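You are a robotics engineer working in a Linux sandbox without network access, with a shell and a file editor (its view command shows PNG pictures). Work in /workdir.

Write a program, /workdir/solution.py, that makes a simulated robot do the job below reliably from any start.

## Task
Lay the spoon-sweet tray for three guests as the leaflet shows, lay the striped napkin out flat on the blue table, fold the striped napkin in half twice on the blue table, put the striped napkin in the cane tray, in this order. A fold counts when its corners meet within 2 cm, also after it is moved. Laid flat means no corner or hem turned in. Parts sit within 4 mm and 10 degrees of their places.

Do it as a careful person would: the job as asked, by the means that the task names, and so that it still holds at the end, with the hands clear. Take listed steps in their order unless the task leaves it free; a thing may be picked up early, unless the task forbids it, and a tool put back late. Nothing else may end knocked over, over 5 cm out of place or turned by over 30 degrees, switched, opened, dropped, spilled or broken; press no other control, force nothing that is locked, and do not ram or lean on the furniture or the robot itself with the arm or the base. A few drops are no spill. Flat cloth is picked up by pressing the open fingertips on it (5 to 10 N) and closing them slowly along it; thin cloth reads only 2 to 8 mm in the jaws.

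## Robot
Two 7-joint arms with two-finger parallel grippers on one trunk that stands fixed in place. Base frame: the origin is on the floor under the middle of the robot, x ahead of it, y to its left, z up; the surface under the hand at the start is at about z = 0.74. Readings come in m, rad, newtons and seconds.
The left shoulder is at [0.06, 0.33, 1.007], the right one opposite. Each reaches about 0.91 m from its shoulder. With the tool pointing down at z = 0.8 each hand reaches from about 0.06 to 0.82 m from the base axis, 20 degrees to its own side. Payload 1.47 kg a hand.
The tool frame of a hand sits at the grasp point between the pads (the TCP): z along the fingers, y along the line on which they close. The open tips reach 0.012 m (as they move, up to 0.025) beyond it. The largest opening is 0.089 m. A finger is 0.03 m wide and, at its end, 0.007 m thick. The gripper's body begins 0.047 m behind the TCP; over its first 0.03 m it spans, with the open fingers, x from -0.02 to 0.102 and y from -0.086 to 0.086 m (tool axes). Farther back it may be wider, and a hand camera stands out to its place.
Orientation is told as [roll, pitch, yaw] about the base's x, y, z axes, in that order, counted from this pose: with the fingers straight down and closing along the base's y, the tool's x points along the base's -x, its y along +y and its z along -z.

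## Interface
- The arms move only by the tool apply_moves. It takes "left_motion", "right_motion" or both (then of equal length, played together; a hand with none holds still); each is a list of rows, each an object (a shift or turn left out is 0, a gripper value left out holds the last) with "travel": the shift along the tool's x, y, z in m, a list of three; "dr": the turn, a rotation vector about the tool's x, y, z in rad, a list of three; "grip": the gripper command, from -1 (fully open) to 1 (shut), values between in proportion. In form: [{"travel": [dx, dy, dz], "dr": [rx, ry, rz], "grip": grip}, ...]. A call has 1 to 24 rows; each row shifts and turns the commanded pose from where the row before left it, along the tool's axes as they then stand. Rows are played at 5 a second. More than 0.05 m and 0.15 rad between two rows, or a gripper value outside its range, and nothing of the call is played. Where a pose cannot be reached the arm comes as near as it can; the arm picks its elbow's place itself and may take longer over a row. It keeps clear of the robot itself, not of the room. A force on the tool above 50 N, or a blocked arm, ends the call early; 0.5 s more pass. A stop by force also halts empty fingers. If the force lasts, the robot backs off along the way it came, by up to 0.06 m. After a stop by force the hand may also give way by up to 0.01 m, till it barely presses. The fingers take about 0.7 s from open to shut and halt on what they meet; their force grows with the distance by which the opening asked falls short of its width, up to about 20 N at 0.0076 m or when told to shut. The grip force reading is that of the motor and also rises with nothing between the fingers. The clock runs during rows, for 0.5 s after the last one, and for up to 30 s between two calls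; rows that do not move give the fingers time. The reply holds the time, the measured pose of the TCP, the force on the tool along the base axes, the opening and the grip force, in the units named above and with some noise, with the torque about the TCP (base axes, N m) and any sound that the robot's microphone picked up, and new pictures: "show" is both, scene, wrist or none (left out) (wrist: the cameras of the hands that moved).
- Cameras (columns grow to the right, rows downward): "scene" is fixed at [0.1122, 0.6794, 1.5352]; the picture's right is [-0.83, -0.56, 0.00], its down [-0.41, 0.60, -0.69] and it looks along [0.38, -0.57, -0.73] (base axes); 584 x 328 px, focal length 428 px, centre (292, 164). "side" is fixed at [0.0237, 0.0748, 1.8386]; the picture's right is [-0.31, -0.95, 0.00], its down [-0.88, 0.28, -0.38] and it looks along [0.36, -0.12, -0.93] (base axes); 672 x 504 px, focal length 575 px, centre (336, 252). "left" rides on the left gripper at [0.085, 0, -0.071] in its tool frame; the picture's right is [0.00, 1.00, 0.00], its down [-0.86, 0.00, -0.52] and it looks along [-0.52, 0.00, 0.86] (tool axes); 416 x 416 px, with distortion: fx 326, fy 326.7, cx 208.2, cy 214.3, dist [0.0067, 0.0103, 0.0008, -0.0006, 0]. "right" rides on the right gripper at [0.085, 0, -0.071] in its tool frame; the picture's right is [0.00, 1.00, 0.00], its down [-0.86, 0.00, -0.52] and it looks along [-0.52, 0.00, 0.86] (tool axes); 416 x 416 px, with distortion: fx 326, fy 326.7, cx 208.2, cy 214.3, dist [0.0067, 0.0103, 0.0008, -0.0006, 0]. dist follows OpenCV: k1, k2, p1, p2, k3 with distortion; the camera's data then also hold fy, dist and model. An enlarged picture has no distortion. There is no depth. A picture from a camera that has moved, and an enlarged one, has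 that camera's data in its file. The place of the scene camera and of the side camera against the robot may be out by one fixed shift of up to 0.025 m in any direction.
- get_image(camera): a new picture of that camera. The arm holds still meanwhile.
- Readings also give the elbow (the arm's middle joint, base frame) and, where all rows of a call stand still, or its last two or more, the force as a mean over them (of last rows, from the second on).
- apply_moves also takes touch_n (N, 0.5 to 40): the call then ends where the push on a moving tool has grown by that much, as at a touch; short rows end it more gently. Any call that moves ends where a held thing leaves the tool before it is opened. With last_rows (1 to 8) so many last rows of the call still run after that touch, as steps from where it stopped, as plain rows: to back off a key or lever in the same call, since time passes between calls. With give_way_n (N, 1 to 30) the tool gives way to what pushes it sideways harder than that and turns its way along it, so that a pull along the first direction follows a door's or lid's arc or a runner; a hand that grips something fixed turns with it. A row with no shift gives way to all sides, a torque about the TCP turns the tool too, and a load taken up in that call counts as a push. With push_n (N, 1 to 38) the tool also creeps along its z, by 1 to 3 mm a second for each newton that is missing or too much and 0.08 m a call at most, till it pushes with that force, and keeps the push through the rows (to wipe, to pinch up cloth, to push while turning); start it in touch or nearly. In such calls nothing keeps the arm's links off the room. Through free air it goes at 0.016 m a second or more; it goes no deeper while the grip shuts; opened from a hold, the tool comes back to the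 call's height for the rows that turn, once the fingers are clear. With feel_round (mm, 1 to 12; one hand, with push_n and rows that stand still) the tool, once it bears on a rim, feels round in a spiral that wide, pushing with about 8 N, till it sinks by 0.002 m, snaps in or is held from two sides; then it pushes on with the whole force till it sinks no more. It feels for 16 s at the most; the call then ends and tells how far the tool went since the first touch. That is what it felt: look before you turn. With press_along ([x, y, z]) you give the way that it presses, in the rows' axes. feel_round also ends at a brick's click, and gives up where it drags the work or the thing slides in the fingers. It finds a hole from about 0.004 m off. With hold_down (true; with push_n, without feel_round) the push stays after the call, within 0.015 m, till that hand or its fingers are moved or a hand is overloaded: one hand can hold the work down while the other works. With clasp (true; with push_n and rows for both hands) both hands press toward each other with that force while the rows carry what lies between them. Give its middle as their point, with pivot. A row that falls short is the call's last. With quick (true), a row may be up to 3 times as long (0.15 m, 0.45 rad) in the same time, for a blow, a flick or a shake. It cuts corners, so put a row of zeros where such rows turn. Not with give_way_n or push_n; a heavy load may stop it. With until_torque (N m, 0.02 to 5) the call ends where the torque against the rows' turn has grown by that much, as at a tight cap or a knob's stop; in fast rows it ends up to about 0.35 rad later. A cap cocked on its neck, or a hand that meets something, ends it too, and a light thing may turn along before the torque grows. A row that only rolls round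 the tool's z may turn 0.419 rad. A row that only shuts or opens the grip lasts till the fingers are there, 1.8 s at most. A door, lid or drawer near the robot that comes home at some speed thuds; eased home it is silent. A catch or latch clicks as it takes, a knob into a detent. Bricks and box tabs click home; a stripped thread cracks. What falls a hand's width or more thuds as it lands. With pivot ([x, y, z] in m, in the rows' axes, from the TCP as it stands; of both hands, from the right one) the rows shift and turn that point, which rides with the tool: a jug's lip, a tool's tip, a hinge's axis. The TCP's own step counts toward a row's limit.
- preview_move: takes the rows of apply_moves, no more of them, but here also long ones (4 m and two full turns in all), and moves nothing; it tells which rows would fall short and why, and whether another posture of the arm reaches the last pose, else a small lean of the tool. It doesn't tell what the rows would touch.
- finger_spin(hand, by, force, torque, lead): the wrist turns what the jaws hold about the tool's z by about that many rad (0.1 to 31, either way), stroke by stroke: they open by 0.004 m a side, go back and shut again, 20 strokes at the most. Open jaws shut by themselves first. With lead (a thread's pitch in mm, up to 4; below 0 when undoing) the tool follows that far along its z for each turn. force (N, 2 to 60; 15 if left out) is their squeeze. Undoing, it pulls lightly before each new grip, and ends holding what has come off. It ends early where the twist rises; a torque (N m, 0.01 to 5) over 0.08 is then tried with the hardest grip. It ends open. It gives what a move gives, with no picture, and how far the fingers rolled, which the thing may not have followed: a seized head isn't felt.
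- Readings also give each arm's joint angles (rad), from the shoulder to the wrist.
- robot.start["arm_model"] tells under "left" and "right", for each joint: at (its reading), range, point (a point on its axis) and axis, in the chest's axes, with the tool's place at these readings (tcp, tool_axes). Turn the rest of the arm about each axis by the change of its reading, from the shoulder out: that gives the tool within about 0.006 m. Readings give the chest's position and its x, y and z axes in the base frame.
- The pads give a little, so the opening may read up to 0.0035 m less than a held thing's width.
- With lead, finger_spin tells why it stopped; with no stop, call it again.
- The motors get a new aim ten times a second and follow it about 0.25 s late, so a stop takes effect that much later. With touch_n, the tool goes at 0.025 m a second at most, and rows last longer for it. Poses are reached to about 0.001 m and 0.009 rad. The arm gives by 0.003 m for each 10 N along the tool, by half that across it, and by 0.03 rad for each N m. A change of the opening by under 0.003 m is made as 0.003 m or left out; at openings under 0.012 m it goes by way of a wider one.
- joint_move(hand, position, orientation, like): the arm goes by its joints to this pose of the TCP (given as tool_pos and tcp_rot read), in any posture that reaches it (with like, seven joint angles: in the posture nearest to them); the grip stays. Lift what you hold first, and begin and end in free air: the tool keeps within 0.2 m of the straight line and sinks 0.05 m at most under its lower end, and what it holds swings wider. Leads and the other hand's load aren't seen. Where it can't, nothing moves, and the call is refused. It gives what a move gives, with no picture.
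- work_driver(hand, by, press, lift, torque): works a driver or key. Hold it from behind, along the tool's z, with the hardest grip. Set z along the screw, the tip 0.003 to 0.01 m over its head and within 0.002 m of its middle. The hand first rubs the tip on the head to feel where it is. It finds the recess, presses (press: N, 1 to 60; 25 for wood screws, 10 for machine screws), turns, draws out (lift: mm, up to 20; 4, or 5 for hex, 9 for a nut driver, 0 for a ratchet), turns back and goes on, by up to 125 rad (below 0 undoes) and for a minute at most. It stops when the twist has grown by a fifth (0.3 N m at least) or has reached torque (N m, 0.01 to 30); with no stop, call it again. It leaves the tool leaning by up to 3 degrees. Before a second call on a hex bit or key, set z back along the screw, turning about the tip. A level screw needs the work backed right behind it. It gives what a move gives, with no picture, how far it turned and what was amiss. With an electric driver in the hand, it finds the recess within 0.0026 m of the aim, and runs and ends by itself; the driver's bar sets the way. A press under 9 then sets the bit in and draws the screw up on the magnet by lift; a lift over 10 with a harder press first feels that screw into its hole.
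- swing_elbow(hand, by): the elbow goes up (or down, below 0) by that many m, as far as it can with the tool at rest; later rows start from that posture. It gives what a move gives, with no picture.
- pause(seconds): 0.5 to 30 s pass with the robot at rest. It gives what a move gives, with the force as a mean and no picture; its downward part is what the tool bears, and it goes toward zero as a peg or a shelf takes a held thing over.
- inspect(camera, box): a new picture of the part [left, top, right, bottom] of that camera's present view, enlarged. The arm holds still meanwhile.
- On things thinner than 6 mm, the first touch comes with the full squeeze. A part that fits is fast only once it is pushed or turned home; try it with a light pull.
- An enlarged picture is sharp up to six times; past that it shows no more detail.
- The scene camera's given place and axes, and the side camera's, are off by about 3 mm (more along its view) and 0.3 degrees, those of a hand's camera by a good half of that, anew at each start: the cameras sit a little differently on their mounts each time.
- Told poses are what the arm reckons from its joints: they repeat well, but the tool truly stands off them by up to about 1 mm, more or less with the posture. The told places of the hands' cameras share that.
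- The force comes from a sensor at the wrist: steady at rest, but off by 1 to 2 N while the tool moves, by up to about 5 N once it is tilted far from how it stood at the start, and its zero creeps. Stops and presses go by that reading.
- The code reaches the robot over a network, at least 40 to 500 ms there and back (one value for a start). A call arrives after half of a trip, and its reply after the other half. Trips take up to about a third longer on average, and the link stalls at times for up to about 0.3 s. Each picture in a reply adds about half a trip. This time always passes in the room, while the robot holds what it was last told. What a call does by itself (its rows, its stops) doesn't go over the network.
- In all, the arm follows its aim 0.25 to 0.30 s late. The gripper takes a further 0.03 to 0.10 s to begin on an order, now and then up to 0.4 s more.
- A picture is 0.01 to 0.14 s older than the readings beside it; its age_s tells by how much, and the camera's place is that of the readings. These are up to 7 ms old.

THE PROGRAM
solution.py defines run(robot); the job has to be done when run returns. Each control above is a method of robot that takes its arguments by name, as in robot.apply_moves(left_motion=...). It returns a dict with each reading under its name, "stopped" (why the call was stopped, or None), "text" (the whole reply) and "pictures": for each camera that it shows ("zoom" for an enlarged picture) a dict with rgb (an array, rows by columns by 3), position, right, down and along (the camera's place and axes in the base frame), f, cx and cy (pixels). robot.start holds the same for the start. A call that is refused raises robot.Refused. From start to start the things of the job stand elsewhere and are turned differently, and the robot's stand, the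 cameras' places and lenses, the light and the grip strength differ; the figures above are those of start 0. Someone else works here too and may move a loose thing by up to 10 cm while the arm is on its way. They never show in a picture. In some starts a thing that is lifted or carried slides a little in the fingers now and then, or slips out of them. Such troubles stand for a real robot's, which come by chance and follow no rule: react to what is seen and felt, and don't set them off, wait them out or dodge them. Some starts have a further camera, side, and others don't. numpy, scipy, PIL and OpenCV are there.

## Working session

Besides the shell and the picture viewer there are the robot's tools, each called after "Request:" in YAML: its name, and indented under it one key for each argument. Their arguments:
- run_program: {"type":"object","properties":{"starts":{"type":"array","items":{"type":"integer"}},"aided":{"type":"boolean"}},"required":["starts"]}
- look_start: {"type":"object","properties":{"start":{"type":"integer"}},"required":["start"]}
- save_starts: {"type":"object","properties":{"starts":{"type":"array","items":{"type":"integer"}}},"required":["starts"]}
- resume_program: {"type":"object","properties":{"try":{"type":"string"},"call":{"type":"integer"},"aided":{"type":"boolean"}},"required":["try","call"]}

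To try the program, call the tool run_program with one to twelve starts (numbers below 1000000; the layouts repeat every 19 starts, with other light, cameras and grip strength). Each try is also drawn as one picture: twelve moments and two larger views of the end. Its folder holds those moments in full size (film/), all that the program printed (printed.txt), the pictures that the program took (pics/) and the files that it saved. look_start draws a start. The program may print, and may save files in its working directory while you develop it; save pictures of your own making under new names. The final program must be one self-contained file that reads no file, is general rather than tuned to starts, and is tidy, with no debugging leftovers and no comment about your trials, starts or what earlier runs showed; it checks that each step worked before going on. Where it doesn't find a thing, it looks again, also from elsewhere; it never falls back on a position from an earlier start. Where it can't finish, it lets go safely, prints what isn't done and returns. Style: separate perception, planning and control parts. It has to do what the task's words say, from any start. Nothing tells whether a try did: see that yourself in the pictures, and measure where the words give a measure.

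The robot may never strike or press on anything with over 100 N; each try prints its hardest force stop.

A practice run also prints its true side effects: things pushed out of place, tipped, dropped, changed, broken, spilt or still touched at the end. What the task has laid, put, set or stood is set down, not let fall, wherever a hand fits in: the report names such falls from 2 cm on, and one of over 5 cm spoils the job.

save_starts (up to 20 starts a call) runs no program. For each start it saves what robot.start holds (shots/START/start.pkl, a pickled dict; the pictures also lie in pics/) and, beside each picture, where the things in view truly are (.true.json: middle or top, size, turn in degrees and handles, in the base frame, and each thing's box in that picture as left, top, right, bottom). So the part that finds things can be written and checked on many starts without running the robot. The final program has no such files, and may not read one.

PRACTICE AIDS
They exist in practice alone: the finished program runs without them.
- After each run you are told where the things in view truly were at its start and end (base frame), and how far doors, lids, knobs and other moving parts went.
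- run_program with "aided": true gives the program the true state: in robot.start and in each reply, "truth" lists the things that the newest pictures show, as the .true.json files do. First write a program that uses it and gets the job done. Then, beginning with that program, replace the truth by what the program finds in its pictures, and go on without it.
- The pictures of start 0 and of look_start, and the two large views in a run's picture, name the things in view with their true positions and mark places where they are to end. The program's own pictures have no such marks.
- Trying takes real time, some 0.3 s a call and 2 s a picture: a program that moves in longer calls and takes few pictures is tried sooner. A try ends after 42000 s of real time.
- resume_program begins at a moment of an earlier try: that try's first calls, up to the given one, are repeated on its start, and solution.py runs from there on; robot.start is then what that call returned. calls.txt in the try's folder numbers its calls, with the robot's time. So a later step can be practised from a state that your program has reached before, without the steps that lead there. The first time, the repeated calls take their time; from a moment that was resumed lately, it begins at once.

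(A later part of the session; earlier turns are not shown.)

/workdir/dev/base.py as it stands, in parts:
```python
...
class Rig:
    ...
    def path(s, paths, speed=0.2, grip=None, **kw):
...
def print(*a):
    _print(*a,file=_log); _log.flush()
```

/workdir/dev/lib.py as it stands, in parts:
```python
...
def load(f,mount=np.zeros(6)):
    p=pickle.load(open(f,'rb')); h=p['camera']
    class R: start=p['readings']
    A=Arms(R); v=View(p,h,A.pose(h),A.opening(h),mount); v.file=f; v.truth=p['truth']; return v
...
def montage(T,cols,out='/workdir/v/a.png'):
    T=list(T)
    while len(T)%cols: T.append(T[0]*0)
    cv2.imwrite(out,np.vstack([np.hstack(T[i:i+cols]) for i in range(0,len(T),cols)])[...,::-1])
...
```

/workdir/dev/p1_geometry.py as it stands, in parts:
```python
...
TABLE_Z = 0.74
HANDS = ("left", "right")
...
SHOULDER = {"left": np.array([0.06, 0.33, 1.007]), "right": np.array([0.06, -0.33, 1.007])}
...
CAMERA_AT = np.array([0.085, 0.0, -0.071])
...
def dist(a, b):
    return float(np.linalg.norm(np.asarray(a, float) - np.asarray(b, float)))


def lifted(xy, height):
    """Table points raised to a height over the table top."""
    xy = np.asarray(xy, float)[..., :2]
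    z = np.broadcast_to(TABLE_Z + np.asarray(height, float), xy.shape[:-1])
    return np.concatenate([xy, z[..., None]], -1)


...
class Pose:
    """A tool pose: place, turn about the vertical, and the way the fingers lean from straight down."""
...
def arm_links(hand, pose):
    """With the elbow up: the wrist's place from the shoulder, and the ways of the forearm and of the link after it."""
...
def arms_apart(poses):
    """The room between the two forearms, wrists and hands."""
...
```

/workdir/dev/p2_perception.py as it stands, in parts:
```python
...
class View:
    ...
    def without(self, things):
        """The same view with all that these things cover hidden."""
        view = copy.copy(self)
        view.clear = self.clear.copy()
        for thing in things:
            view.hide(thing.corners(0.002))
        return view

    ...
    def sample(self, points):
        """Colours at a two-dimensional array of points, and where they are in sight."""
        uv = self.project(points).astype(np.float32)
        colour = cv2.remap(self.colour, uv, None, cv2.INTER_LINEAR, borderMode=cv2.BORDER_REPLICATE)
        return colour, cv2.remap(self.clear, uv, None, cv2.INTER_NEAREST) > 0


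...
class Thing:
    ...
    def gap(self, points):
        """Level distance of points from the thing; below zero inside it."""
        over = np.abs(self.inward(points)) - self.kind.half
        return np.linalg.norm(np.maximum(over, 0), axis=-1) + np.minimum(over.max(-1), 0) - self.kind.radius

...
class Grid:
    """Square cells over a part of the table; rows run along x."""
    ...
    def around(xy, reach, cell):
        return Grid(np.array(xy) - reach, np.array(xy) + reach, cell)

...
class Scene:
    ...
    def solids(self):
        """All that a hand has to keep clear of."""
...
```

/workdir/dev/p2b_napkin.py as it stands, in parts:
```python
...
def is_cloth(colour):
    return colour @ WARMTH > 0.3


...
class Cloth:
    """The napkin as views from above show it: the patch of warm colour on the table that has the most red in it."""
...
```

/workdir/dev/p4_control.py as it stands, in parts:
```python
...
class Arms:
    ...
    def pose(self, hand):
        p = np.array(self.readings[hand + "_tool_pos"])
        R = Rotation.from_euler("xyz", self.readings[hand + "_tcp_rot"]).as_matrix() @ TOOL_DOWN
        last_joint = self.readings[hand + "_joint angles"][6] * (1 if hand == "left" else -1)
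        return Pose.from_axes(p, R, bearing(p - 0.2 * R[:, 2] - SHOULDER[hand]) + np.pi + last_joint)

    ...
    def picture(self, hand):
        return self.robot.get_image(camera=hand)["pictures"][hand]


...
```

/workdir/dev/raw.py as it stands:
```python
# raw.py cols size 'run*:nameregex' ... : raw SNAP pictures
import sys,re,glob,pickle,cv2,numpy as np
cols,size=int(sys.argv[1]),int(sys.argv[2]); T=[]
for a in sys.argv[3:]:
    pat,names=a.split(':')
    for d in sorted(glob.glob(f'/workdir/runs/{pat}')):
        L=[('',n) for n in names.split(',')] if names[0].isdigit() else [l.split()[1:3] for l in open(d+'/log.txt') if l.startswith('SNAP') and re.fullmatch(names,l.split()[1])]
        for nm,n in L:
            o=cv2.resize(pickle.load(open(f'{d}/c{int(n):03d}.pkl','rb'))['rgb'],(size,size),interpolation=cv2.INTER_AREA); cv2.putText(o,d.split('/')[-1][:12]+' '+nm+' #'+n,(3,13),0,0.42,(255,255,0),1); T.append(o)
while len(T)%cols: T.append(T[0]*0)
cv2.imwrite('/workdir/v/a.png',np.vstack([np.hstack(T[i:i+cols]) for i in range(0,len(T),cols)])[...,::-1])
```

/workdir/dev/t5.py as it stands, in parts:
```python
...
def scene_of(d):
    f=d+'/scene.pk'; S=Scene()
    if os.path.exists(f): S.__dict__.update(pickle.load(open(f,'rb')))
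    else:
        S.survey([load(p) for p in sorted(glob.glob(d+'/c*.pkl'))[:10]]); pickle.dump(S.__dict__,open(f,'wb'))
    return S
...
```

Request:
resume_program:
  try: "026_start157"
  call: 209
  aided: true

```text
start 157: the program ran to its end; ended at 663 s after 47 calls; force stops 1, the hardest at 50 N; side effects: none; picture: runs/027_start157/film.png
truly, at the start (base frame, m): serving tray middle [0.5, 0.162, 0.761], turned -88.0 degrees; guest glass middle [0.548, 0.363, 0.778], turned 13.0 degrees; sweet dish middle [0.247, 0.571, 0.756], turned -149.0 degrees; sweet fork middle [0.229, 0.097, 0.8], turned -84.0 degrees; guest glass middle [0.446, 0.391, 0.778], turned -71.0 degrees; sweet dish middle [0.266, 0.238, 0.756], turned 27.0 degrees; sweet fork middle [0.232, 0.073, 0.8], turned -84.0 degrees; guest glass middle [0.665, 0.523, 0.778], turned -148.0 degrees; sweet dish middle [0.356, 0.393, 0.756], turned -42.0 degrees; sweet fork middle [0.239, 0.05, 0.8], turned -84.0 degrees; fig sweet jar middle [0.368, 0.093, 0.774], turned 10.0 degrees; striped napkin middle [0.443, -0.072, 0.755], its own corners [[0.349, -0.006, 0.741], [0.369, -0.031, 0.741], [0.537, -0.113, 0.741], [0.535, -0.006, 0.741]], 31% lying open; blue table top [0.555, 0.05, 0.74], turned 90.0 degrees; cane tray top [0.367, -0.377, 0.745], turned 111.0 degrees; fork block middle [0.234, 0.074, 0.757], turned -84.0 degrees; cane tray middle [0.367, -0.377, 0.751], turned -69.0 degrees
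truly, at the end (base frame, m): serving tray middle [0.5, 0.162, 0.761], turned -88.0 degrees; guest glass middle [0.548, 0.363, 0.778], turned 13.0 degrees; sweet dish middle [0.247, 0.571, 0.756], turned -149.0 degrees; sweet fork middle [0.229, 0.097, 0.8], turned -84.0 degrees; guest glass middle [0.446, 0.391, 0.778], turned -71.0 degrees; sweet dish middle [0.266, 0.238, 0.756], turned 27.0 degrees; sweet fork middle [0.232, 0.073, 0.8], turned -84.0 degrees; guest glass middle [0.665, 0.523, 0.778], turned -148.0 degrees; sweet dish middle [0.356, 0.393, 0.756], turned -42.0 degrees; sweet fork middle [0.239, 0.05, 0.8], turned -84.0 degrees; fig sweet jar middle [0.378, 0.242, 0.774], turned -9.0 degrees; striped napkin middle [0.551, -0.553, 0.753], its own corners [[0.472, -0.52, 0.746], [0.471, -0.521, 0.75], [0.478, -0.52, 0.753], [0.502, -0.506, 0.746]], 22% lying open; blue table top [0.555, 0.05, 0.74], turned 90.0 degrees; cane tray top [0.556, -0.553, 0.745], turned 111.0 degrees; cane tray middle [0.556, -0.553, 0.751], turned -69.0 degrees
```

```bash
cd /workdir; grep -v "refresh\|^survey" runs/027_start157/log.txt | tail -28 | cut -c1-220
```

```text
UNWIND right [0.483, -0.651, 0.01, 2.342, 0.005, 1.108, -0.007]
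  #30 pic right look<view [[0.334,-0.075,0.742],[0.326,-0.078,0.745],[0.333,-0.077,0.751],[0.337,-0.076,0.741]] 0.26
SNAP view 30 share 0.28 mis [134, 133, 6] T 0.26 [9, 9, 11, 3, 9, 12] z [ 2  5 11  1]
VARIANT 0 [ 0.3876 -0.1492] -0.1022 [ 0.5558 -0.5551] 0.3729
CARRY Line(0.556 -0.555 y0.37 s0.000 h0.012 t0.0) 0.0226
  #31 t639/1190 travel<pinch_up R P(0.3872 -0.1490 h0.0749 y1.47 l-0.00,-0.00) F[-0.9,0.0,0.1] w0.0695 g0
  #32 pic right look<pinch_up [[0.334,-0.075,0.742],[0.326,-0.078,0.745],[0.333,-0.077,0.751],[0.337,-0.076,0.741]] 0.26
  #33 t640/1191 pinch_up R P(0.3878 -0.1488 h0.0363 y1.47 l-0.00,-0.00) F[-0.6,0.2,-0.2] w0.0695 g0
  #34 t642/1196 work_jaws<pinch_up R P(0.3879 -0.1489 h0.0216 y1.47 l0.00,0.00) F[-0.9,0.1,1.6] w0.0700 g0 touch
  #35 t645/1216 work_jaws<pinch_up R P(0.3891 -0.1481 h0.0271 y1.47 l0.01,0.00) F[-1.1,0.5,8.6] w0.0040 g19
PINCH {'right': 0.004} 0.0226
  #36 t647/1224 trace R P(0.3861 -0.1500 h0.1219 y1.47 l-0.00,-0.00) F[-0.6,0.2,-0.5] w0.0040 g19
  #37 pic scene look [[0.378,-0.08,0.806],[0.362,-0.089,0.807],[0.358,-0.092,0.815],[0.378,-0.084,0.795]] 0.1
SNAP hang 37
  #38 pic right look [[0.378,-0.08,0.806],[0.362,-0.089,0.807],[0.357,-0.093,0.815],[0.377,-0.084,0.796]] 0.1
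SNAP hand 38
  #39 t653/1259 trace R P(0.5562 -0.5546 h0.0884 y1.94 l-0.01,-0.00) F[-1.0,0.0,-0.2] w0.0040 g19
  #40 t654/1267 trace R P(0.5572 -0.5554 h0.0375 y1.94 l-0.01,-0.00) F[-0.4,-0.3,2.2] w0.0040 g18
  #41 pic scene look [[0.497,-0.511,0.747],[0.496,-0.514,0.754],[0.497,-0.528,0.757],[0.52,-0.5,0.746]] 0.14
SNAP hang 41
  #42 pic right look [[0.497,-0.511,0.747],[0.496,-0.514,0.754],[0.497,-0.528,0.757],[0.52,-0.5,0.746]] 0.14
SNAP hand 42
  #43 t655/1278 work_jaws<smooth_out R P(0.5565 -0.5544 h0.0353 y1.94 l-0.01,-0.00) F[-0.8,0.0,1.8] w0.0040 g18 touch
  #44 t658/1300 work_jaws<smooth_out R P(0.5565 -0.5550 h0.0278 y1.94 l-0.01,-0.00) F[-0.5,0.4,0.5] w0.0695 g0
  #45 t660/1305 rise<smooth_out R P(0.5555 -0.5552 h0.0978 y1.94 l-0.01,-0.00) F[-0.9,0.3,0.0] w0.0695 g0
  #46 t663/1307 travel R P(0.5322 -0.5440 h0.2030 y2.72 l0.31,-0.14) F[0.1,0.4,-0.5] w0.0887 g0
  #47 pic right look [[0.472,-0.52,0.746],[0.471,-0.521,0.75],[0.478,-0.52,0.753],[0.502,-0.506,0.746]] 0.22
SNAP end 47
```

Request:
resume_program:
  try: "026_start157"
  call: 209
  aided: true

```text
start 157: the program ran to its end; ended at 621 s after 23 calls; force stops 0; side effects: none; picture: runs/028_start157/film.png
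truly, at the start (base frame, m): serving tray middle [0.5, 0.162, 0.761], turned -88.0 degrees; guest glass middle [0.548, 0.363, 0.778], turned 13.0 degrees; sweet dish middle [0.247, 0.571, 0.756], turned -149.0 degrees; sweet fork middle [0.229, 0.097, 0.8], turned -84.0 degrees; guest glass middle [0.446, 0.391, 0.778], turned -71.0 degrees; sweet dish middle [0.266, 0.238, 0.756], turned 27.0 degrees; sweet fork middle [0.232, 0.073, 0.8], turned -84.0 degrees; guest glass middle [0.665, 0.523, 0.778], turned -148.0 degrees; sweet dish middle [0.356, 0.393, 0.756], turned -42.0 degrees; sweet fork middle [0.239, 0.05, 0.8], turned -84.0 degrees; fig sweet jar middle [0.368, 0.093, 0.774], turned 10.0 degrees; striped napkin middle [0.443, -0.072, 0.755], its own corners [[0.349, -0.006, 0.741], [0.369, -0.031, 0.741], [0.537, -0.113, 0.741], [0.535, -0.006, 0.741]], 31% lying open; blue table top [0.555, 0.05, 0.74], turned 90.0 degrees; cane tray top [0.367, -0.377, 0.745], turned 111.0 degrees; fork block middle [0.234, 0.074, 0.757], turned -84.0 degrees; cane tray middle [0.367, -0.377, 0.751], turned -69.0 degrees
truly, at the end (base frame, m): serving tray middle [0.5, 0.162, 0.761], turned -88.0 degrees; guest glass middle [0.548, 0.363, 0.778], turned 13.0 degrees; sweet dish middle [0.247, 0.571, 0.756], turned -149.0 degrees; sweet fork middle [0.229, 0.097, 0.8], turned -84.0 degrees; guest glass middle [0.446, 0.391, 0.778], turned -71.0 degrees; sweet dish middle [0.266, 0.238, 0.756], turned 27.0 degrees; sweet fork middle [0.232, 0.073, 0.8], turned -84.0 degrees; guest glass middle [0.665, 0.523, 0.778], turned -148.0 degrees; sweet dish middle [0.356, 0.393, 0.756], turned -42.0 degrees; sweet fork middle [0.239, 0.05, 0.8], turned -84.0 degrees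; fig sweet jar middle [0.378, 0.242, 0.774], turned -9.0 degrees; striped napkin middle [0.552, -0.546, 0.753], its own corners [[0.482, -0.534, 0.746], [0.482, -0.534, 0.746], [0.476, -0.508, 0.746], [0.514, -0.58, 0.745]], 22% lying open; blue table top [0.555, 0.05, 0.74], turned 90.0 degrees; cane tray top [0.556, -0.553, 0.745], turned 111.0 degrees; cane tray middle [0.556, -0.553, 0.751], turned -69.0 degrees
```

Request:
resume_program:
  try: "026_start157"
  call: 209
  aided: true

```text
start 157: the program ran to its end; ended at 612 s after 22 calls; force stops 0; side effects: none; picture: runs/029_start157/film.png
truly, at the start (base frame, m): serving tray middle [0.5, 0.162, 0.761], turned -88.0 degrees; guest glass middle [0.548, 0.363, 0.778], turned 13.0 degrees; sweet dish middle [0.247, 0.571, 0.756], turned -149.0 degrees; sweet fork middle [0.229, 0.097, 0.8], turned -84.0 degrees; guest glass middle [0.446, 0.391, 0.778], turned -71.0 degrees; sweet dish middle [0.266, 0.238, 0.756], turned 27.0 degrees; sweet fork middle [0.232, 0.073, 0.8], turned -84.0 degrees; guest glass middle [0.665, 0.523, 0.778], turned -148.0 degrees; sweet dish middle [0.356, 0.393, 0.756], turned -42.0 degrees; sweet fork middle [0.239, 0.05, 0.8], turned -84.0 degrees; fig sweet jar middle [0.368, 0.093, 0.774], turned 10.0 degrees; striped napkin middle [0.443, -0.072, 0.755], its own corners [[0.349, -0.006, 0.741], [0.369, -0.031, 0.741], [0.537, -0.113, 0.741], [0.535, -0.006, 0.741]], 31% lying open; blue table top [0.555, 0.05, 0.74], turned 90.0 degrees; cane tray top [0.367, -0.377, 0.745], turned 111.0 degrees; fork block middle [0.234, 0.074, 0.757], turned -84.0 degrees; cane tray middle [0.367, -0.377, 0.751], turned -69.0 degrees
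truly, at the end (base frame, m): serving tray middle [0.5, 0.162, 0.761], turned -88.0 degrees; guest glass middle [0.548, 0.363, 0.778], turned 13.0 degrees; sweet dish middle [0.247, 0.571, 0.756], turned -149.0 degrees; sweet fork middle [0.229, 0.097, 0.8], turned -84.0 degrees; guest glass middle [0.446, 0.391, 0.778], turned -71.0 degrees; sweet dish middle [0.266, 0.238, 0.756], turned 27.0 degrees; sweet fork middle [0.232, 0.073, 0.8], turned -84.0 degrees; guest glass middle [0.665, 0.523, 0.778], turned -148.0 degrees; sweet dish middle [0.356, 0.393, 0.756], turned -42.0 degrees; sweet fork middle [0.239, 0.05, 0.8], turned -84.0 degrees; fig sweet jar middle [0.378, 0.242, 0.774], turned -9.0 degrees; striped napkin middle [0.545, -0.554, 0.749], its own corners [[0.462, -0.515, 0.746], [0.462, -0.523, 0.75], [0.467, -0.519, 0.755], [0.462, -0.518, 0.746]], 25% lying open; blue table top [0.555, 0.05, 0.74], turned 90.0 degrees; cane tray top [0.556, -0.553, 0.745], turned 111.0 degrees; cane tray middle [0.556, -0.553, 0.751], turned -69.0 degrees
```

Request:
resume_program:
  try: "026_start157"
  call: 209
  aided: true

```text
start 157: the program ran to its end; ended at 612 s after 22 calls; force stops 0; side effects: none; picture: runs/030_start157/film.png
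truly, at the start (base frame, m): serving tray middle [0.5, 0.162, 0.761], turned -88.0 degrees; guest glass middle [0.548, 0.363, 0.778], turned 13.0 degrees; sweet dish middle [0.247, 0.571, 0.756], turned -149.0 degrees; sweet fork middle [0.229, 0.097, 0.8], turned -84.0 degrees; guest glass middle [0.446, 0.391, 0.778], turned -71.0 degrees; sweet dish middle [0.266, 0.238, 0.756], turned 27.0 degrees; sweet fork middle [0.232, 0.073, 0.8], turned -84.0 degrees; guest glass middle [0.665, 0.523, 0.778], turned -148.0 degrees; sweet dish middle [0.356, 0.393, 0.756], turned -42.0 degrees; sweet fork middle [0.239, 0.05, 0.8], turned -84.0 degrees; fig sweet jar middle [0.368, 0.093, 0.774], turned 10.0 degrees; striped napkin middle [0.443, -0.072, 0.755], its own corners [[0.349, -0.006, 0.741], [0.369, -0.031, 0.741], [0.537, -0.113, 0.741], [0.535, -0.006, 0.741]], 31% lying open; blue table top [0.555, 0.05, 0.74], turned 90.0 degrees; cane tray top [0.367, -0.377, 0.745], turned 111.0 degrees; fork block middle [0.234, 0.074, 0.757], turned -84.0 degrees; cane tray middle [0.367, -0.377, 0.751], turned -69.0 degrees
truly, at the end (base frame, m): serving tray middle [0.5, 0.162, 0.761], turned -88.0 degrees; guest glass middle [0.548, 0.363, 0.778], turned 13.0 degrees; sweet dish middle [0.247, 0.571, 0.756], turned -149.0 degrees; sweet fork middle [0.229, 0.097, 0.8], turned -84.0 degrees; guest glass middle [0.446, 0.391, 0.778], turned -71.0 degrees; sweet dish middle [0.266, 0.238, 0.756], turned 27.0 degrees; sweet fork middle [0.232, 0.073, 0.8], turned -84.0 degrees; guest glass middle [0.665, 0.523, 0.778], turned -148.0 degrees; sweet dish middle [0.356, 0.393, 0.756], turned -42.0 degrees; sweet fork middle [0.239, 0.05, 0.8], turned -84.0 degrees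; fig sweet jar middle [0.378, 0.242, 0.774], turned -9.0 degrees; striped napkin middle [0.594, -0.494, 0.76], its own corners [[0.661, -0.392, 0.741], [0.561, -0.452, 0.782], [0.485, -0.52, 0.748], [0.659, -0.396, 0.741]], 29% lying open; blue table top [0.555, 0.05, 0.74], turned 90.0 degrees; cane tray top [0.556, -0.553, 0.745], turned 111.0 degrees; cane tray middle [0.556, -0.553, 0.751], turned -69.0 degrees
```

```bash
cd /workdir; grep -h "^VARIANT\|^PINCH\|^CARRY\|^TRACE\|Error" runs/02[789]*/log.txt runs/030*/log.txt | cut -c1-120; python3 dev/raw.py 5 300 '02[789]*:hang|hand|end' '030*:hang|hand|end'
```

```text
VARIANT 0 [ 0.3876 -0.1492] -0.1022 [ 0.5558 -0.5551] 0.3729
CARRY Line(0.556 -0.555 y0.37 s0.000 h0.012 t0.0) 0.0226
PINCH {'right': 0.004} 0.0226
VARIANT 1 [ 0.3875 -0.1492] -0.1009 [ 0.5558 -0.5551] 0.3729
CARRY Line(0.556 -0.555 y1.94 s0.000 h0.012 t0.0) 0.0226
PINCH {'right': 0.0055} 0.0226
VARIANT 2 [ 0.3875 -0.1492] -0.1009 [ 0.5558 -0.5551] 0.3729
CARRY Line(0.566 -0.551 y0.37 s0.000 h0.010 t0.0) 0.0263
PINCH {'right': 0.0105} 0.0263
VARIANT 3 [ 0.3877 -0.1491] -0.1035 [ 0.5558 -0.5551] 0.3729
CARRY Line(0.545 -0.559 y3.51 s0.000 h0.010 t0.0) 0.0199
PINCH {'right': 0.0105} 0.0199
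```

View /workdir/v/a.png

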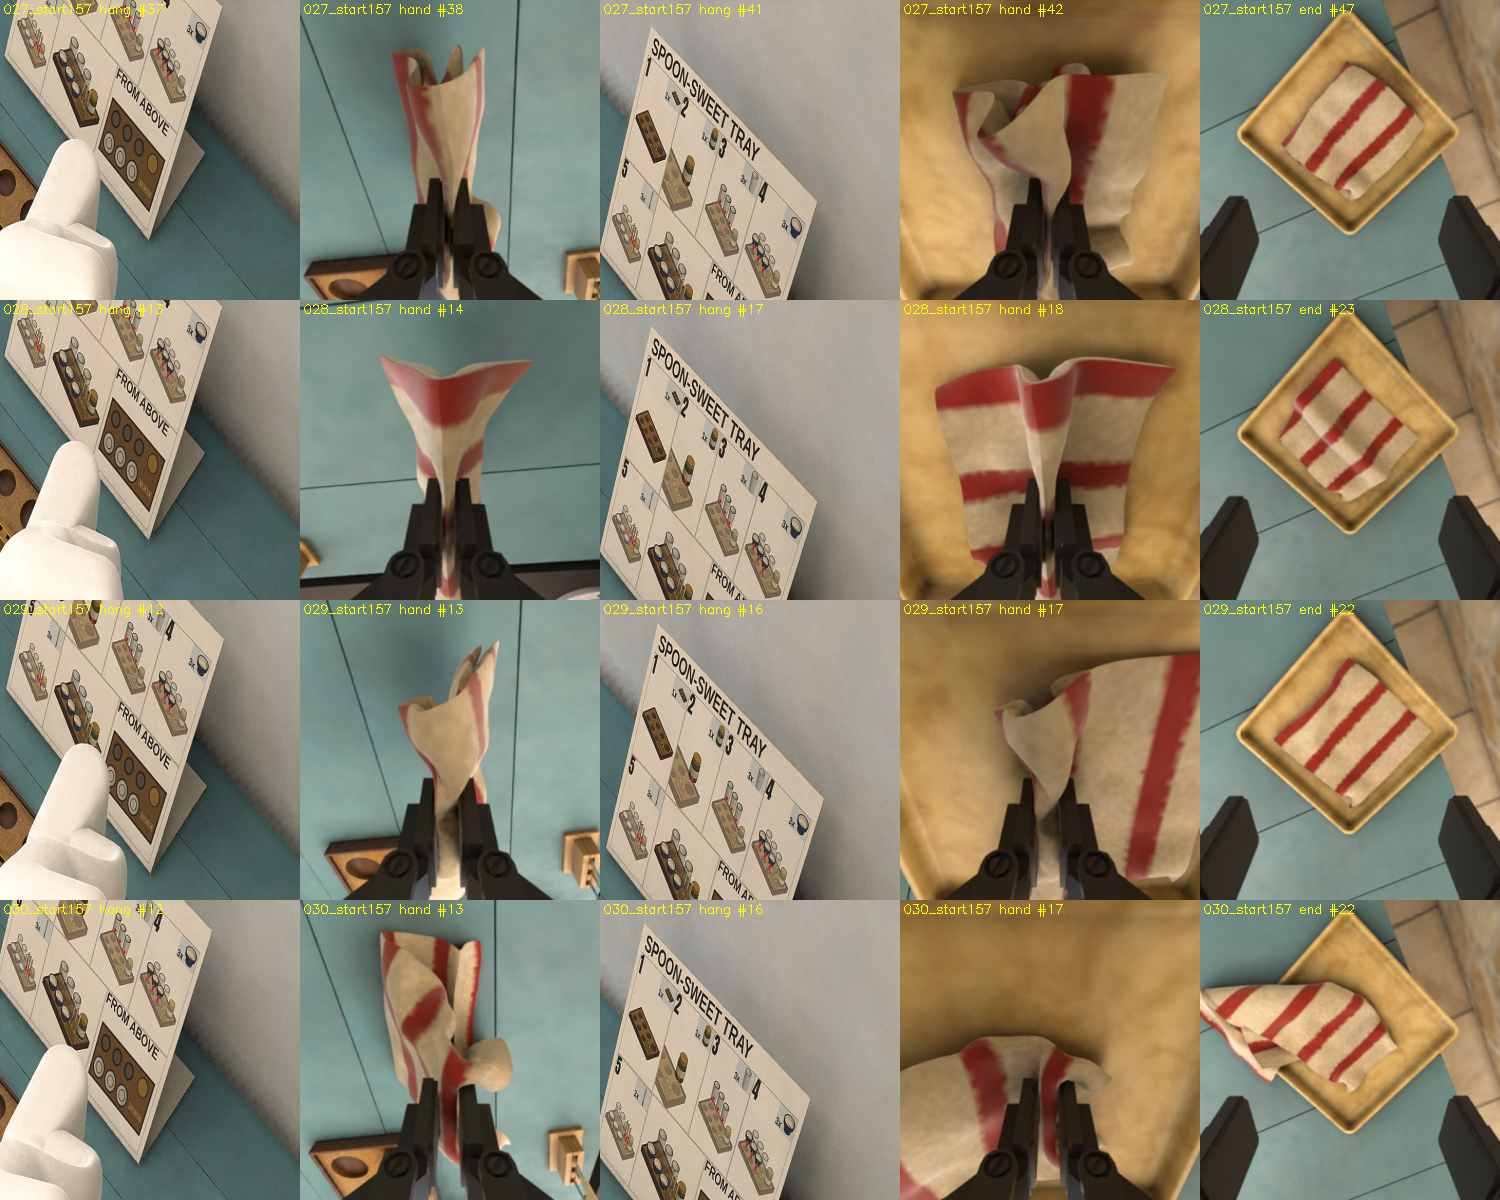

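```bash
cd /workdir
cat > /tmp/e.py <<'E'
import sys,re; sys.path.insert(0,'/workdir/dev')
from lib import *
def parts(poses):
    P=[]
    for hand in HANDS:
        pose,(wrist,forearm,_)=poses[hand],arm_links(hand,poses[hand]); S=SHOULDER[hand]; el=wrist-0.28*forearm
        P.append(dict(sh=S[None],up=S+np.outer((.33,.66),el),fore=S+wrist-np.outer((0.28,0.21,0.14,0.07,0.0),forearm),hand=pose.p-np.outer((0.247,0.18,0.12,0.07),pose.R[:,2]),cam=(pose.p+pose.R@CAMERA_AT)[None]))
    r=sorted((np.linalg.norm(P[0][a][:,None]-P[1][b],axis=-1).min(),a,b) for a in P[0] for b in P[1])
    return ' '.join('%s-%s %.3f'%(a,b,d) for d,a,b in r[:4])
seen=[];ok=[]
for f in sorted(glob.glob('/workdir/runs/026*/log.txt')):
    for l in open(f):
        m=re.findall(r'([LR]) P\((\S+) (\S+) h(\S+) y(\S+) l(\S+),(\S+)\)',l)
        if len(m)==2:
            poses={dict(L='left',R='right')[x[0]]:Pose([float(x[1]),float(x[2]),TABLE_Z+float(x[3])],float(x[4]),(float(x[5]),float(x[6]))) for x in m}
            if 'other arm' in l:
                if all(dist(poses['left'].p,p)>0.02 for p in seen): seen.append(poses['left'].p); print(f[-11:-8],l.split()[0],'%.3f'%arms_apart(poses),parts(poses))
            else: ok.append((arms_apart(poses),f[-11:-8],l.split()[0],parts(poses)))
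print()
for o in sorted(ok)[:40:4]: print('%.3f'%o[0],*o[1:])
E
OMP_NUM_THREADS=1 python3 /tmp/e.py; grep -h "out of reach" runs/026*/log.txt | grep -o "(row [0-9]*: [a-z0-9 ]*" | sed 's/(row [0-9]*: //' | sort | uniq -c
```

```text
151 #158 0.080 hand-up 0.157 fore-up 0.167 cam-hand 0.171 hand-sh 0.187
152 #71 0.024 cam-hand 0.101 hand-fore 0.134 hand-sh 0.174 cam-sh 0.185
152 #93 0.038 hand-fore 0.148 hand-sh 0.167 hand-up 0.168 cam-hand 0.170
157 #187 0.074 hand-up 0.156 cam-hand 0.165 fore-up 0.177 hand-fore 0.184

0.000 154 #192 hand-hand 0.110 fore-hand 0.151 hand-fore 0.178 fore-fore 0.196
0.004 154 #188 hand-hand 0.114 fore-hand 0.150 hand-fore 0.183 fore-fore 0.197
0.009 155 #277 hand-hand 0.119 cam-cam 0.119 hand-fore 0.137 cam-hand 0.145
0.010 152 #67 cam-hand 0.099 hand-fore 0.120 cam-fore 0.183 hand-hand 0.183
0.011 155 #280 hand-hand 0.120 cam-cam 0.120 hand-cam 0.128 hand-fore 0.159
0.014 151 #178 hand-hand 0.124 fore-hand 0.150 hand-fore 0.194 fore-fore 0.199
0.016 157 #206 hand-hand 0.126 hand-fore 0.160 fore-hand 0.176 fore-fore 0.178
0.017 157 #202 hand-hand 0.126 fore-hand 0.161 hand-fore 0.194 fore-fore 0.207
0.018 151 #171 hand-hand 0.128 fore-hand 0.151 hand-fore 0.196 fore-fore 0.196
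0.022 154 #87 cam-hand 0.120 hand-fore 0.132 cam-fore 0.191 fore-fore 0.201
     13 joint 1 at its end 
      1 the arm is stretched
     32 the arm would meet the other arm
```

```bash
cd /workdir && grep -B1 "it was moved" runs/026*/log.txt | grep -v "^--" | cut -c1-90 | head; grep -B3 "it was moved" runs/026_start15[07]/log.txt | grep "pic right" | cut -c1-80; python3 dev/raw.py 3 400 '026_start157:123,126'
```

```text
runs/026_start150/log.txt-  #66 t130/259 rise<pinch_up<lay_out L P(0.3588 0.0645 h0.1458 y
runs/026_start150/log.txt:SETBACK it was moved
runs/026_start157/log.txt-  #127 t338/845 rise<pinch_up<lay_out L P(0.4792 -0.0807 h0.1427
runs/026_start157/log.txt:SETBACK it was moved
runs/026_start150/log.txt-  #65 pic right look<pinch_up<lay_out [[0.342,0.086,0.
runs/026_start157/log.txt-  #126 pic right look<pinch_up<lay_out [[0.399,-0.41,0
```

View /workdir/v/a.png

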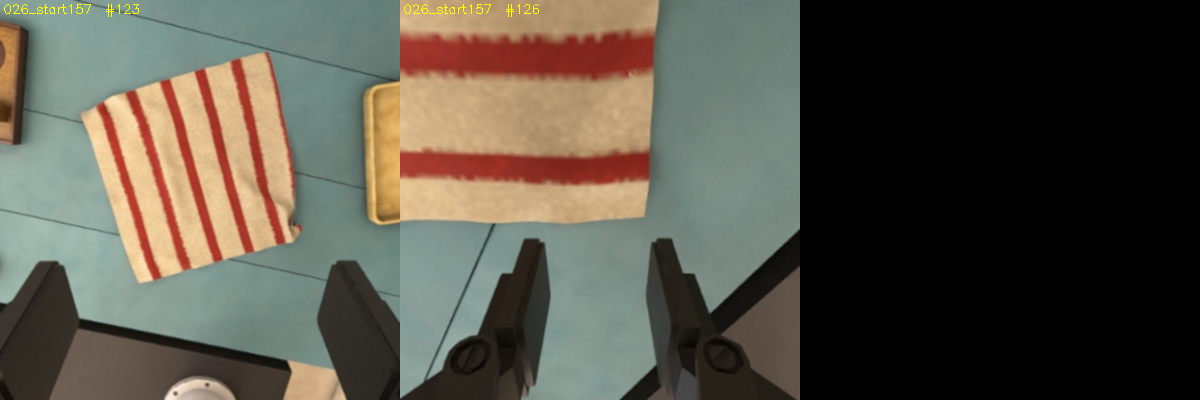

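```bash
cd /workdir && cat > /tmp/e.py <<'E'
import sys,re; sys.path.insert(0,'/workdir/dev')
from t5 import *
T=[]
for s,a,b in ((157,123,126),(157,130,133),(150,62,65)):
    d=f'/workdir/runs/026_start{s}'; S=scene_of(d); S.basket=None
    if s==150: a=[int(l.split()[2]) for l in open(d+'/log.txt') if l.startswith('SNAP view')][1]
    v=load(f'{d}/c{a:03d}.pkl'); t=[t for t in v.truth if t['name']=='striped napkin'][0]
    c=Cloth([v],Grid.around(t['centre'][:2],0.2,0.001),S); w=load(f'{d}/c{b:03d}.pkl')
    colour,seen=w.without(S.solids()).sample(lifted(c.grid.xy,0.001))
    inside = ndimage.distance_transform_edt(c.mask) - ndimage.distance_transform_edt(~c.mask)
    band = seen & (np.abs(np.abs(inside * 0.001) - 0.012) < 0.005) & (S.table.gap(c.grid.xy) < -0.005)
    print(s,band.sum(),(is_cloth(colour)==c.mask)[band].mean(),w.picture.get('age_s'),w.eye,w.tool.p)
    T.append((np.dstack([c.mask,is_cloth(colour)&seen,band])*200).astype(np.uint8)[::-1,::-1])
montage(T,3)
E
OMP_NUM_THREADS=1 python3 /tmp/e.py; sed -n '/#123 pic/,/#127/p' runs/026_start157/log.txt | cut -c1-160
```

```text
157 4283 0.49357926686901704 0.044 [ 0.3247 -0.2573  0.884 ] [ 0.2858 -0.1824  0.8137]
157 5539 1.0 0.032 [ 0.6829 -0.2323  0.8861] [ 0.6105 -0.2749  0.8159]
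150 6250 0.8344 0.028 [0.5203 0.0012 0.8852] [ 0.4615 -0.0588  0.8148]
  #123 pic right look<view<spread [[0.399,-0.41,0.741],[0.261,-0.187,0.741],[0.494,-0.064,0.746],[0.627,-0.293,0.741]] 0.95
SNAP view 123 share 1.01 mis [20, 128, 133] T 0.95 [262, 264, 265, 256, 359, 381] z [1 1 6 1]
EDGE Tip(0.491 -0.062 t1.4 l1.00) Tip(0.260 -0.187 t1.4 l1.00) 2.9401 0.0163
  #124 t332/841 travel<pinch_up<lay_out R P(0.2858 -0.1824 h0.0738 y2.06 l0.01,0.00) F[0.0,0.0,0.1] w0.0385 g0
  #125 t337/844 travel<pinch_up<lay_out L P(0.4799 -0.0807 h0.0729 y2.07 l-0.00,0.00) F[0.3,0.0,-0.3] w0.0385 g0
  #126 pic right look<pinch_up<lay_out [[0.399,-0.41,0.741],[0.261,-0.187,0.741],[0.494,-0.064,0.746],[0.627,-0.293,0.741]] 0.95
  #127 t338/845 rise<pinch_up<lay_out L P(0.4792 -0.0807 h0.1427 y2.07 l-0.00,0.00) F[0.4,-0.1,-0.1] w0.0385 g0 R P(0.2853 -0.1827 h0.1440 y2.06 l0.01,0.00) F[-
```

View /workdir/v/a.png

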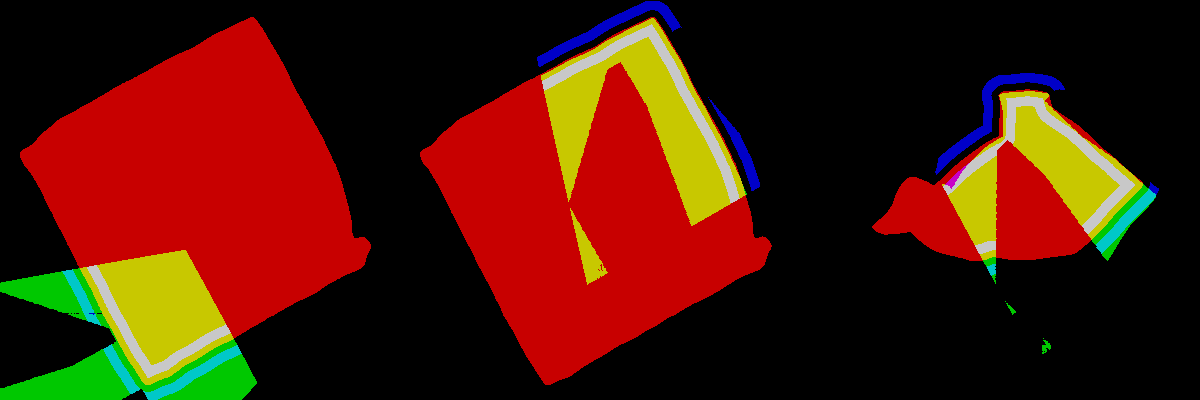

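```bash
cd /workdir && cat > /tmp/e.py <<'E'
import glob,pickle,numpy as np
for d in sorted(glob.glob('/workdir/runs/026*')+glob.glob('/workdir/runs/015*')):
    R={'left':[],'right':[]}
    for f in sorted(glob.glob(d+'/c*.pkl')):
        p=pickle.load(open(f,'rb'))
        if p['camera'] not in R: continue
        rgb=np.log(p['rgb'][:260:4,::4].astype(np.float32)+8).reshape(-1,3); br=rgb[:,2]-rgb[:,0]; gr=rgb[:,1]-rgb[:,0]
        m=(gr>0.08)&(br>0.0)
        if m.mean()>0.1: R[p['camera']].append((np.median(br[m]),np.median(gr[m]),np.median(rgb[m,1])))
    print(d[-12:],*['%s b-r %.2f %.2f %.2f g-r %.2f %.2f %.2f g %.1f %.1f |'%(h[0],*np.percentile(np.array(r)[:,0],(0,50,100)),*np.percentile(np.array(r)[:,1],(0,50,100)),*np.percentile(np.array(r)[:,2],(0,100))) for h,r in R.items()])
E
OMP_NUM_THREADS=1 python3 /tmp/e.py
```

```text
015_start130 l b-r 0.27 0.30 0.33 g-r 0.24 0.27 0.29 g 4.7 5.2 | r b-r 0.33 0.35 0.36 g-r 0.29 0.30 0.31 g 4.8 5.0 |
015_start131 l b-r 0.14 0.17 0.21 g-r 0.18 0.20 0.23 g 4.7 5.2 | r b-r 0.21 0.25 0.27 g-r 0.22 0.25 0.28 g 4.8 5.2 |
015_start135 l b-r 0.32 0.35 0.38 g-r 0.26 0.29 0.31 g 4.8 5.2 | r b-r 0.36 0.37 0.39 g-r 0.29 0.30 0.31 g 4.9 5.2 |
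015_start136 l b-r 0.18 0.24 0.28 g-r 0.20 0.24 0.27 g 4.6 5.2 | r b-r 0.29 0.31 0.34 g-r 0.27 0.29 0.30 g 4.8 5.1 |
015_start137 l b-r 0.14 0.15 0.21 g-r 0.17 0.17 0.21 g 4.9 5.3 | r b-r 0.16 0.18 0.20 g-r 0.19 0.21 0.23 g 4.9 5.2 |
015_start139 l b-r 0.24 0.28 0.31 g-r 0.23 0.26 0.30 g 5.1 5.3 | r b-r 0.20 0.22 0.23 g-r 0.21 0.22 0.24 g 5.1 5.3 |
015_start140 l b-r 0.26 0.30 0.34 g-r 0.23 0.25 0.28 g 4.6 5.1 | r b-r 0.37 0.39 0.41 g-r 0.31 0.32 0.33 g 4.9 5.1 |
015_start141 l b-r 0.26 0.38 0.41 g-r 0.26 0.32 0.35 g 4.5 5.1 | r b-r 0.27 0.28 0.30 g-r 0.27 0.28 0.29 g 4.8 5.1 |
015_start142 l b-r 0.23 0.27 0.30 g-r 0.22 0.25 0.27 g 4.9 5.5 | r b-r 0.19 0.21 0.23 g-r 0.19 0.21 0.23 g 5.0 5.3 |
015_start143 l b-r 0.26 0.30 0.33 g-r 0.25 0.27 0.30 g 4.7 5.0 | r b-r 0.30 0.30 0.31 g-r 0.30 0.30 0.30 g 4.8 4.9 |
015_start144 l b-r 0.37 0.40 0.43 g-r 0.27 0.29 0.31 g 4.6 5.0 | r b-r 0.45 0.48 0.50 g-r 0.33 0.35 0.36 g 4.7 5.1 |
015_start148 l b-r 0.19 0.23 0.25 g-r 0.18 0.21 0.23 g 4.8 5.2 | r b-r 0.26 0.30 0.32 g-r 0.22 0.27 0.28 g 4.9 5.2 |
026_start150 l b-r 0.42 0.45 0.48 g-r 0.35 0.37 0.38 g 4.9 5.1 | r b-r 0.34 0.40 0.43 g-r 0.32 0.36 0.38 g 4.9 5.1 |
026_start151 l b-r 0.32 0.33 0.35 g-r 0.30 0.31 0.32 g 5.1 5.2 | r b-r 0.18 0.27 0.30 g-r 0.23 0.29 0.31 g 4.7 5.1 |
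026_start152 l b-r 0.24 0.26 0.27 g-r 0.26 0.27 0.29 g 5.1 5.2 | r b-r 0.16 0.24 0.28 g-r 0.21 0.26 0.27 g 4.9 5.2 |
026_start153 l b-r 0.31 0.31 0.33 g-r 0.27 0.28 0.28 g 5.1 5.2 | r b-r 0.20 0.25 0.26 g-r 0.23 0.26 0.28 g 4.9 5.2 |
026_start154 l b-r 0.34 0.35 0.37 g-r 0.29 0.29 0.31 g 4.9 5.2 | r b-r 0.28 0.35 0.36 g-r 0.26 0.29 0.31 g 4.8 5.2 |
026_start155 l b-r 0.28 0.30 0.32 g-r 0.26 0.27 0.29 g 5.0 5.1 | r b-r 0.20 0.29 0.31 g-r 0.22 0.28 0.29 g 4.6 5.1 |
026_start156 l b-r 0.29 0.30 0.31 g-r 0.24 0.25 0.26 g 5.0 5.3 | r b-r 0.21 0.27 0.30 g-r 0.21 0.25 0.28 g 4.8 5.3 |
026_start157 l b-r 0.24 0.26 0.28 g-r 0.23 0.24 0.25 g 4.9 5.2 | r b-r 0.04 0.12 0.16 g-r 0.13 0.17 0.20 g 4.6 5.1 |
```

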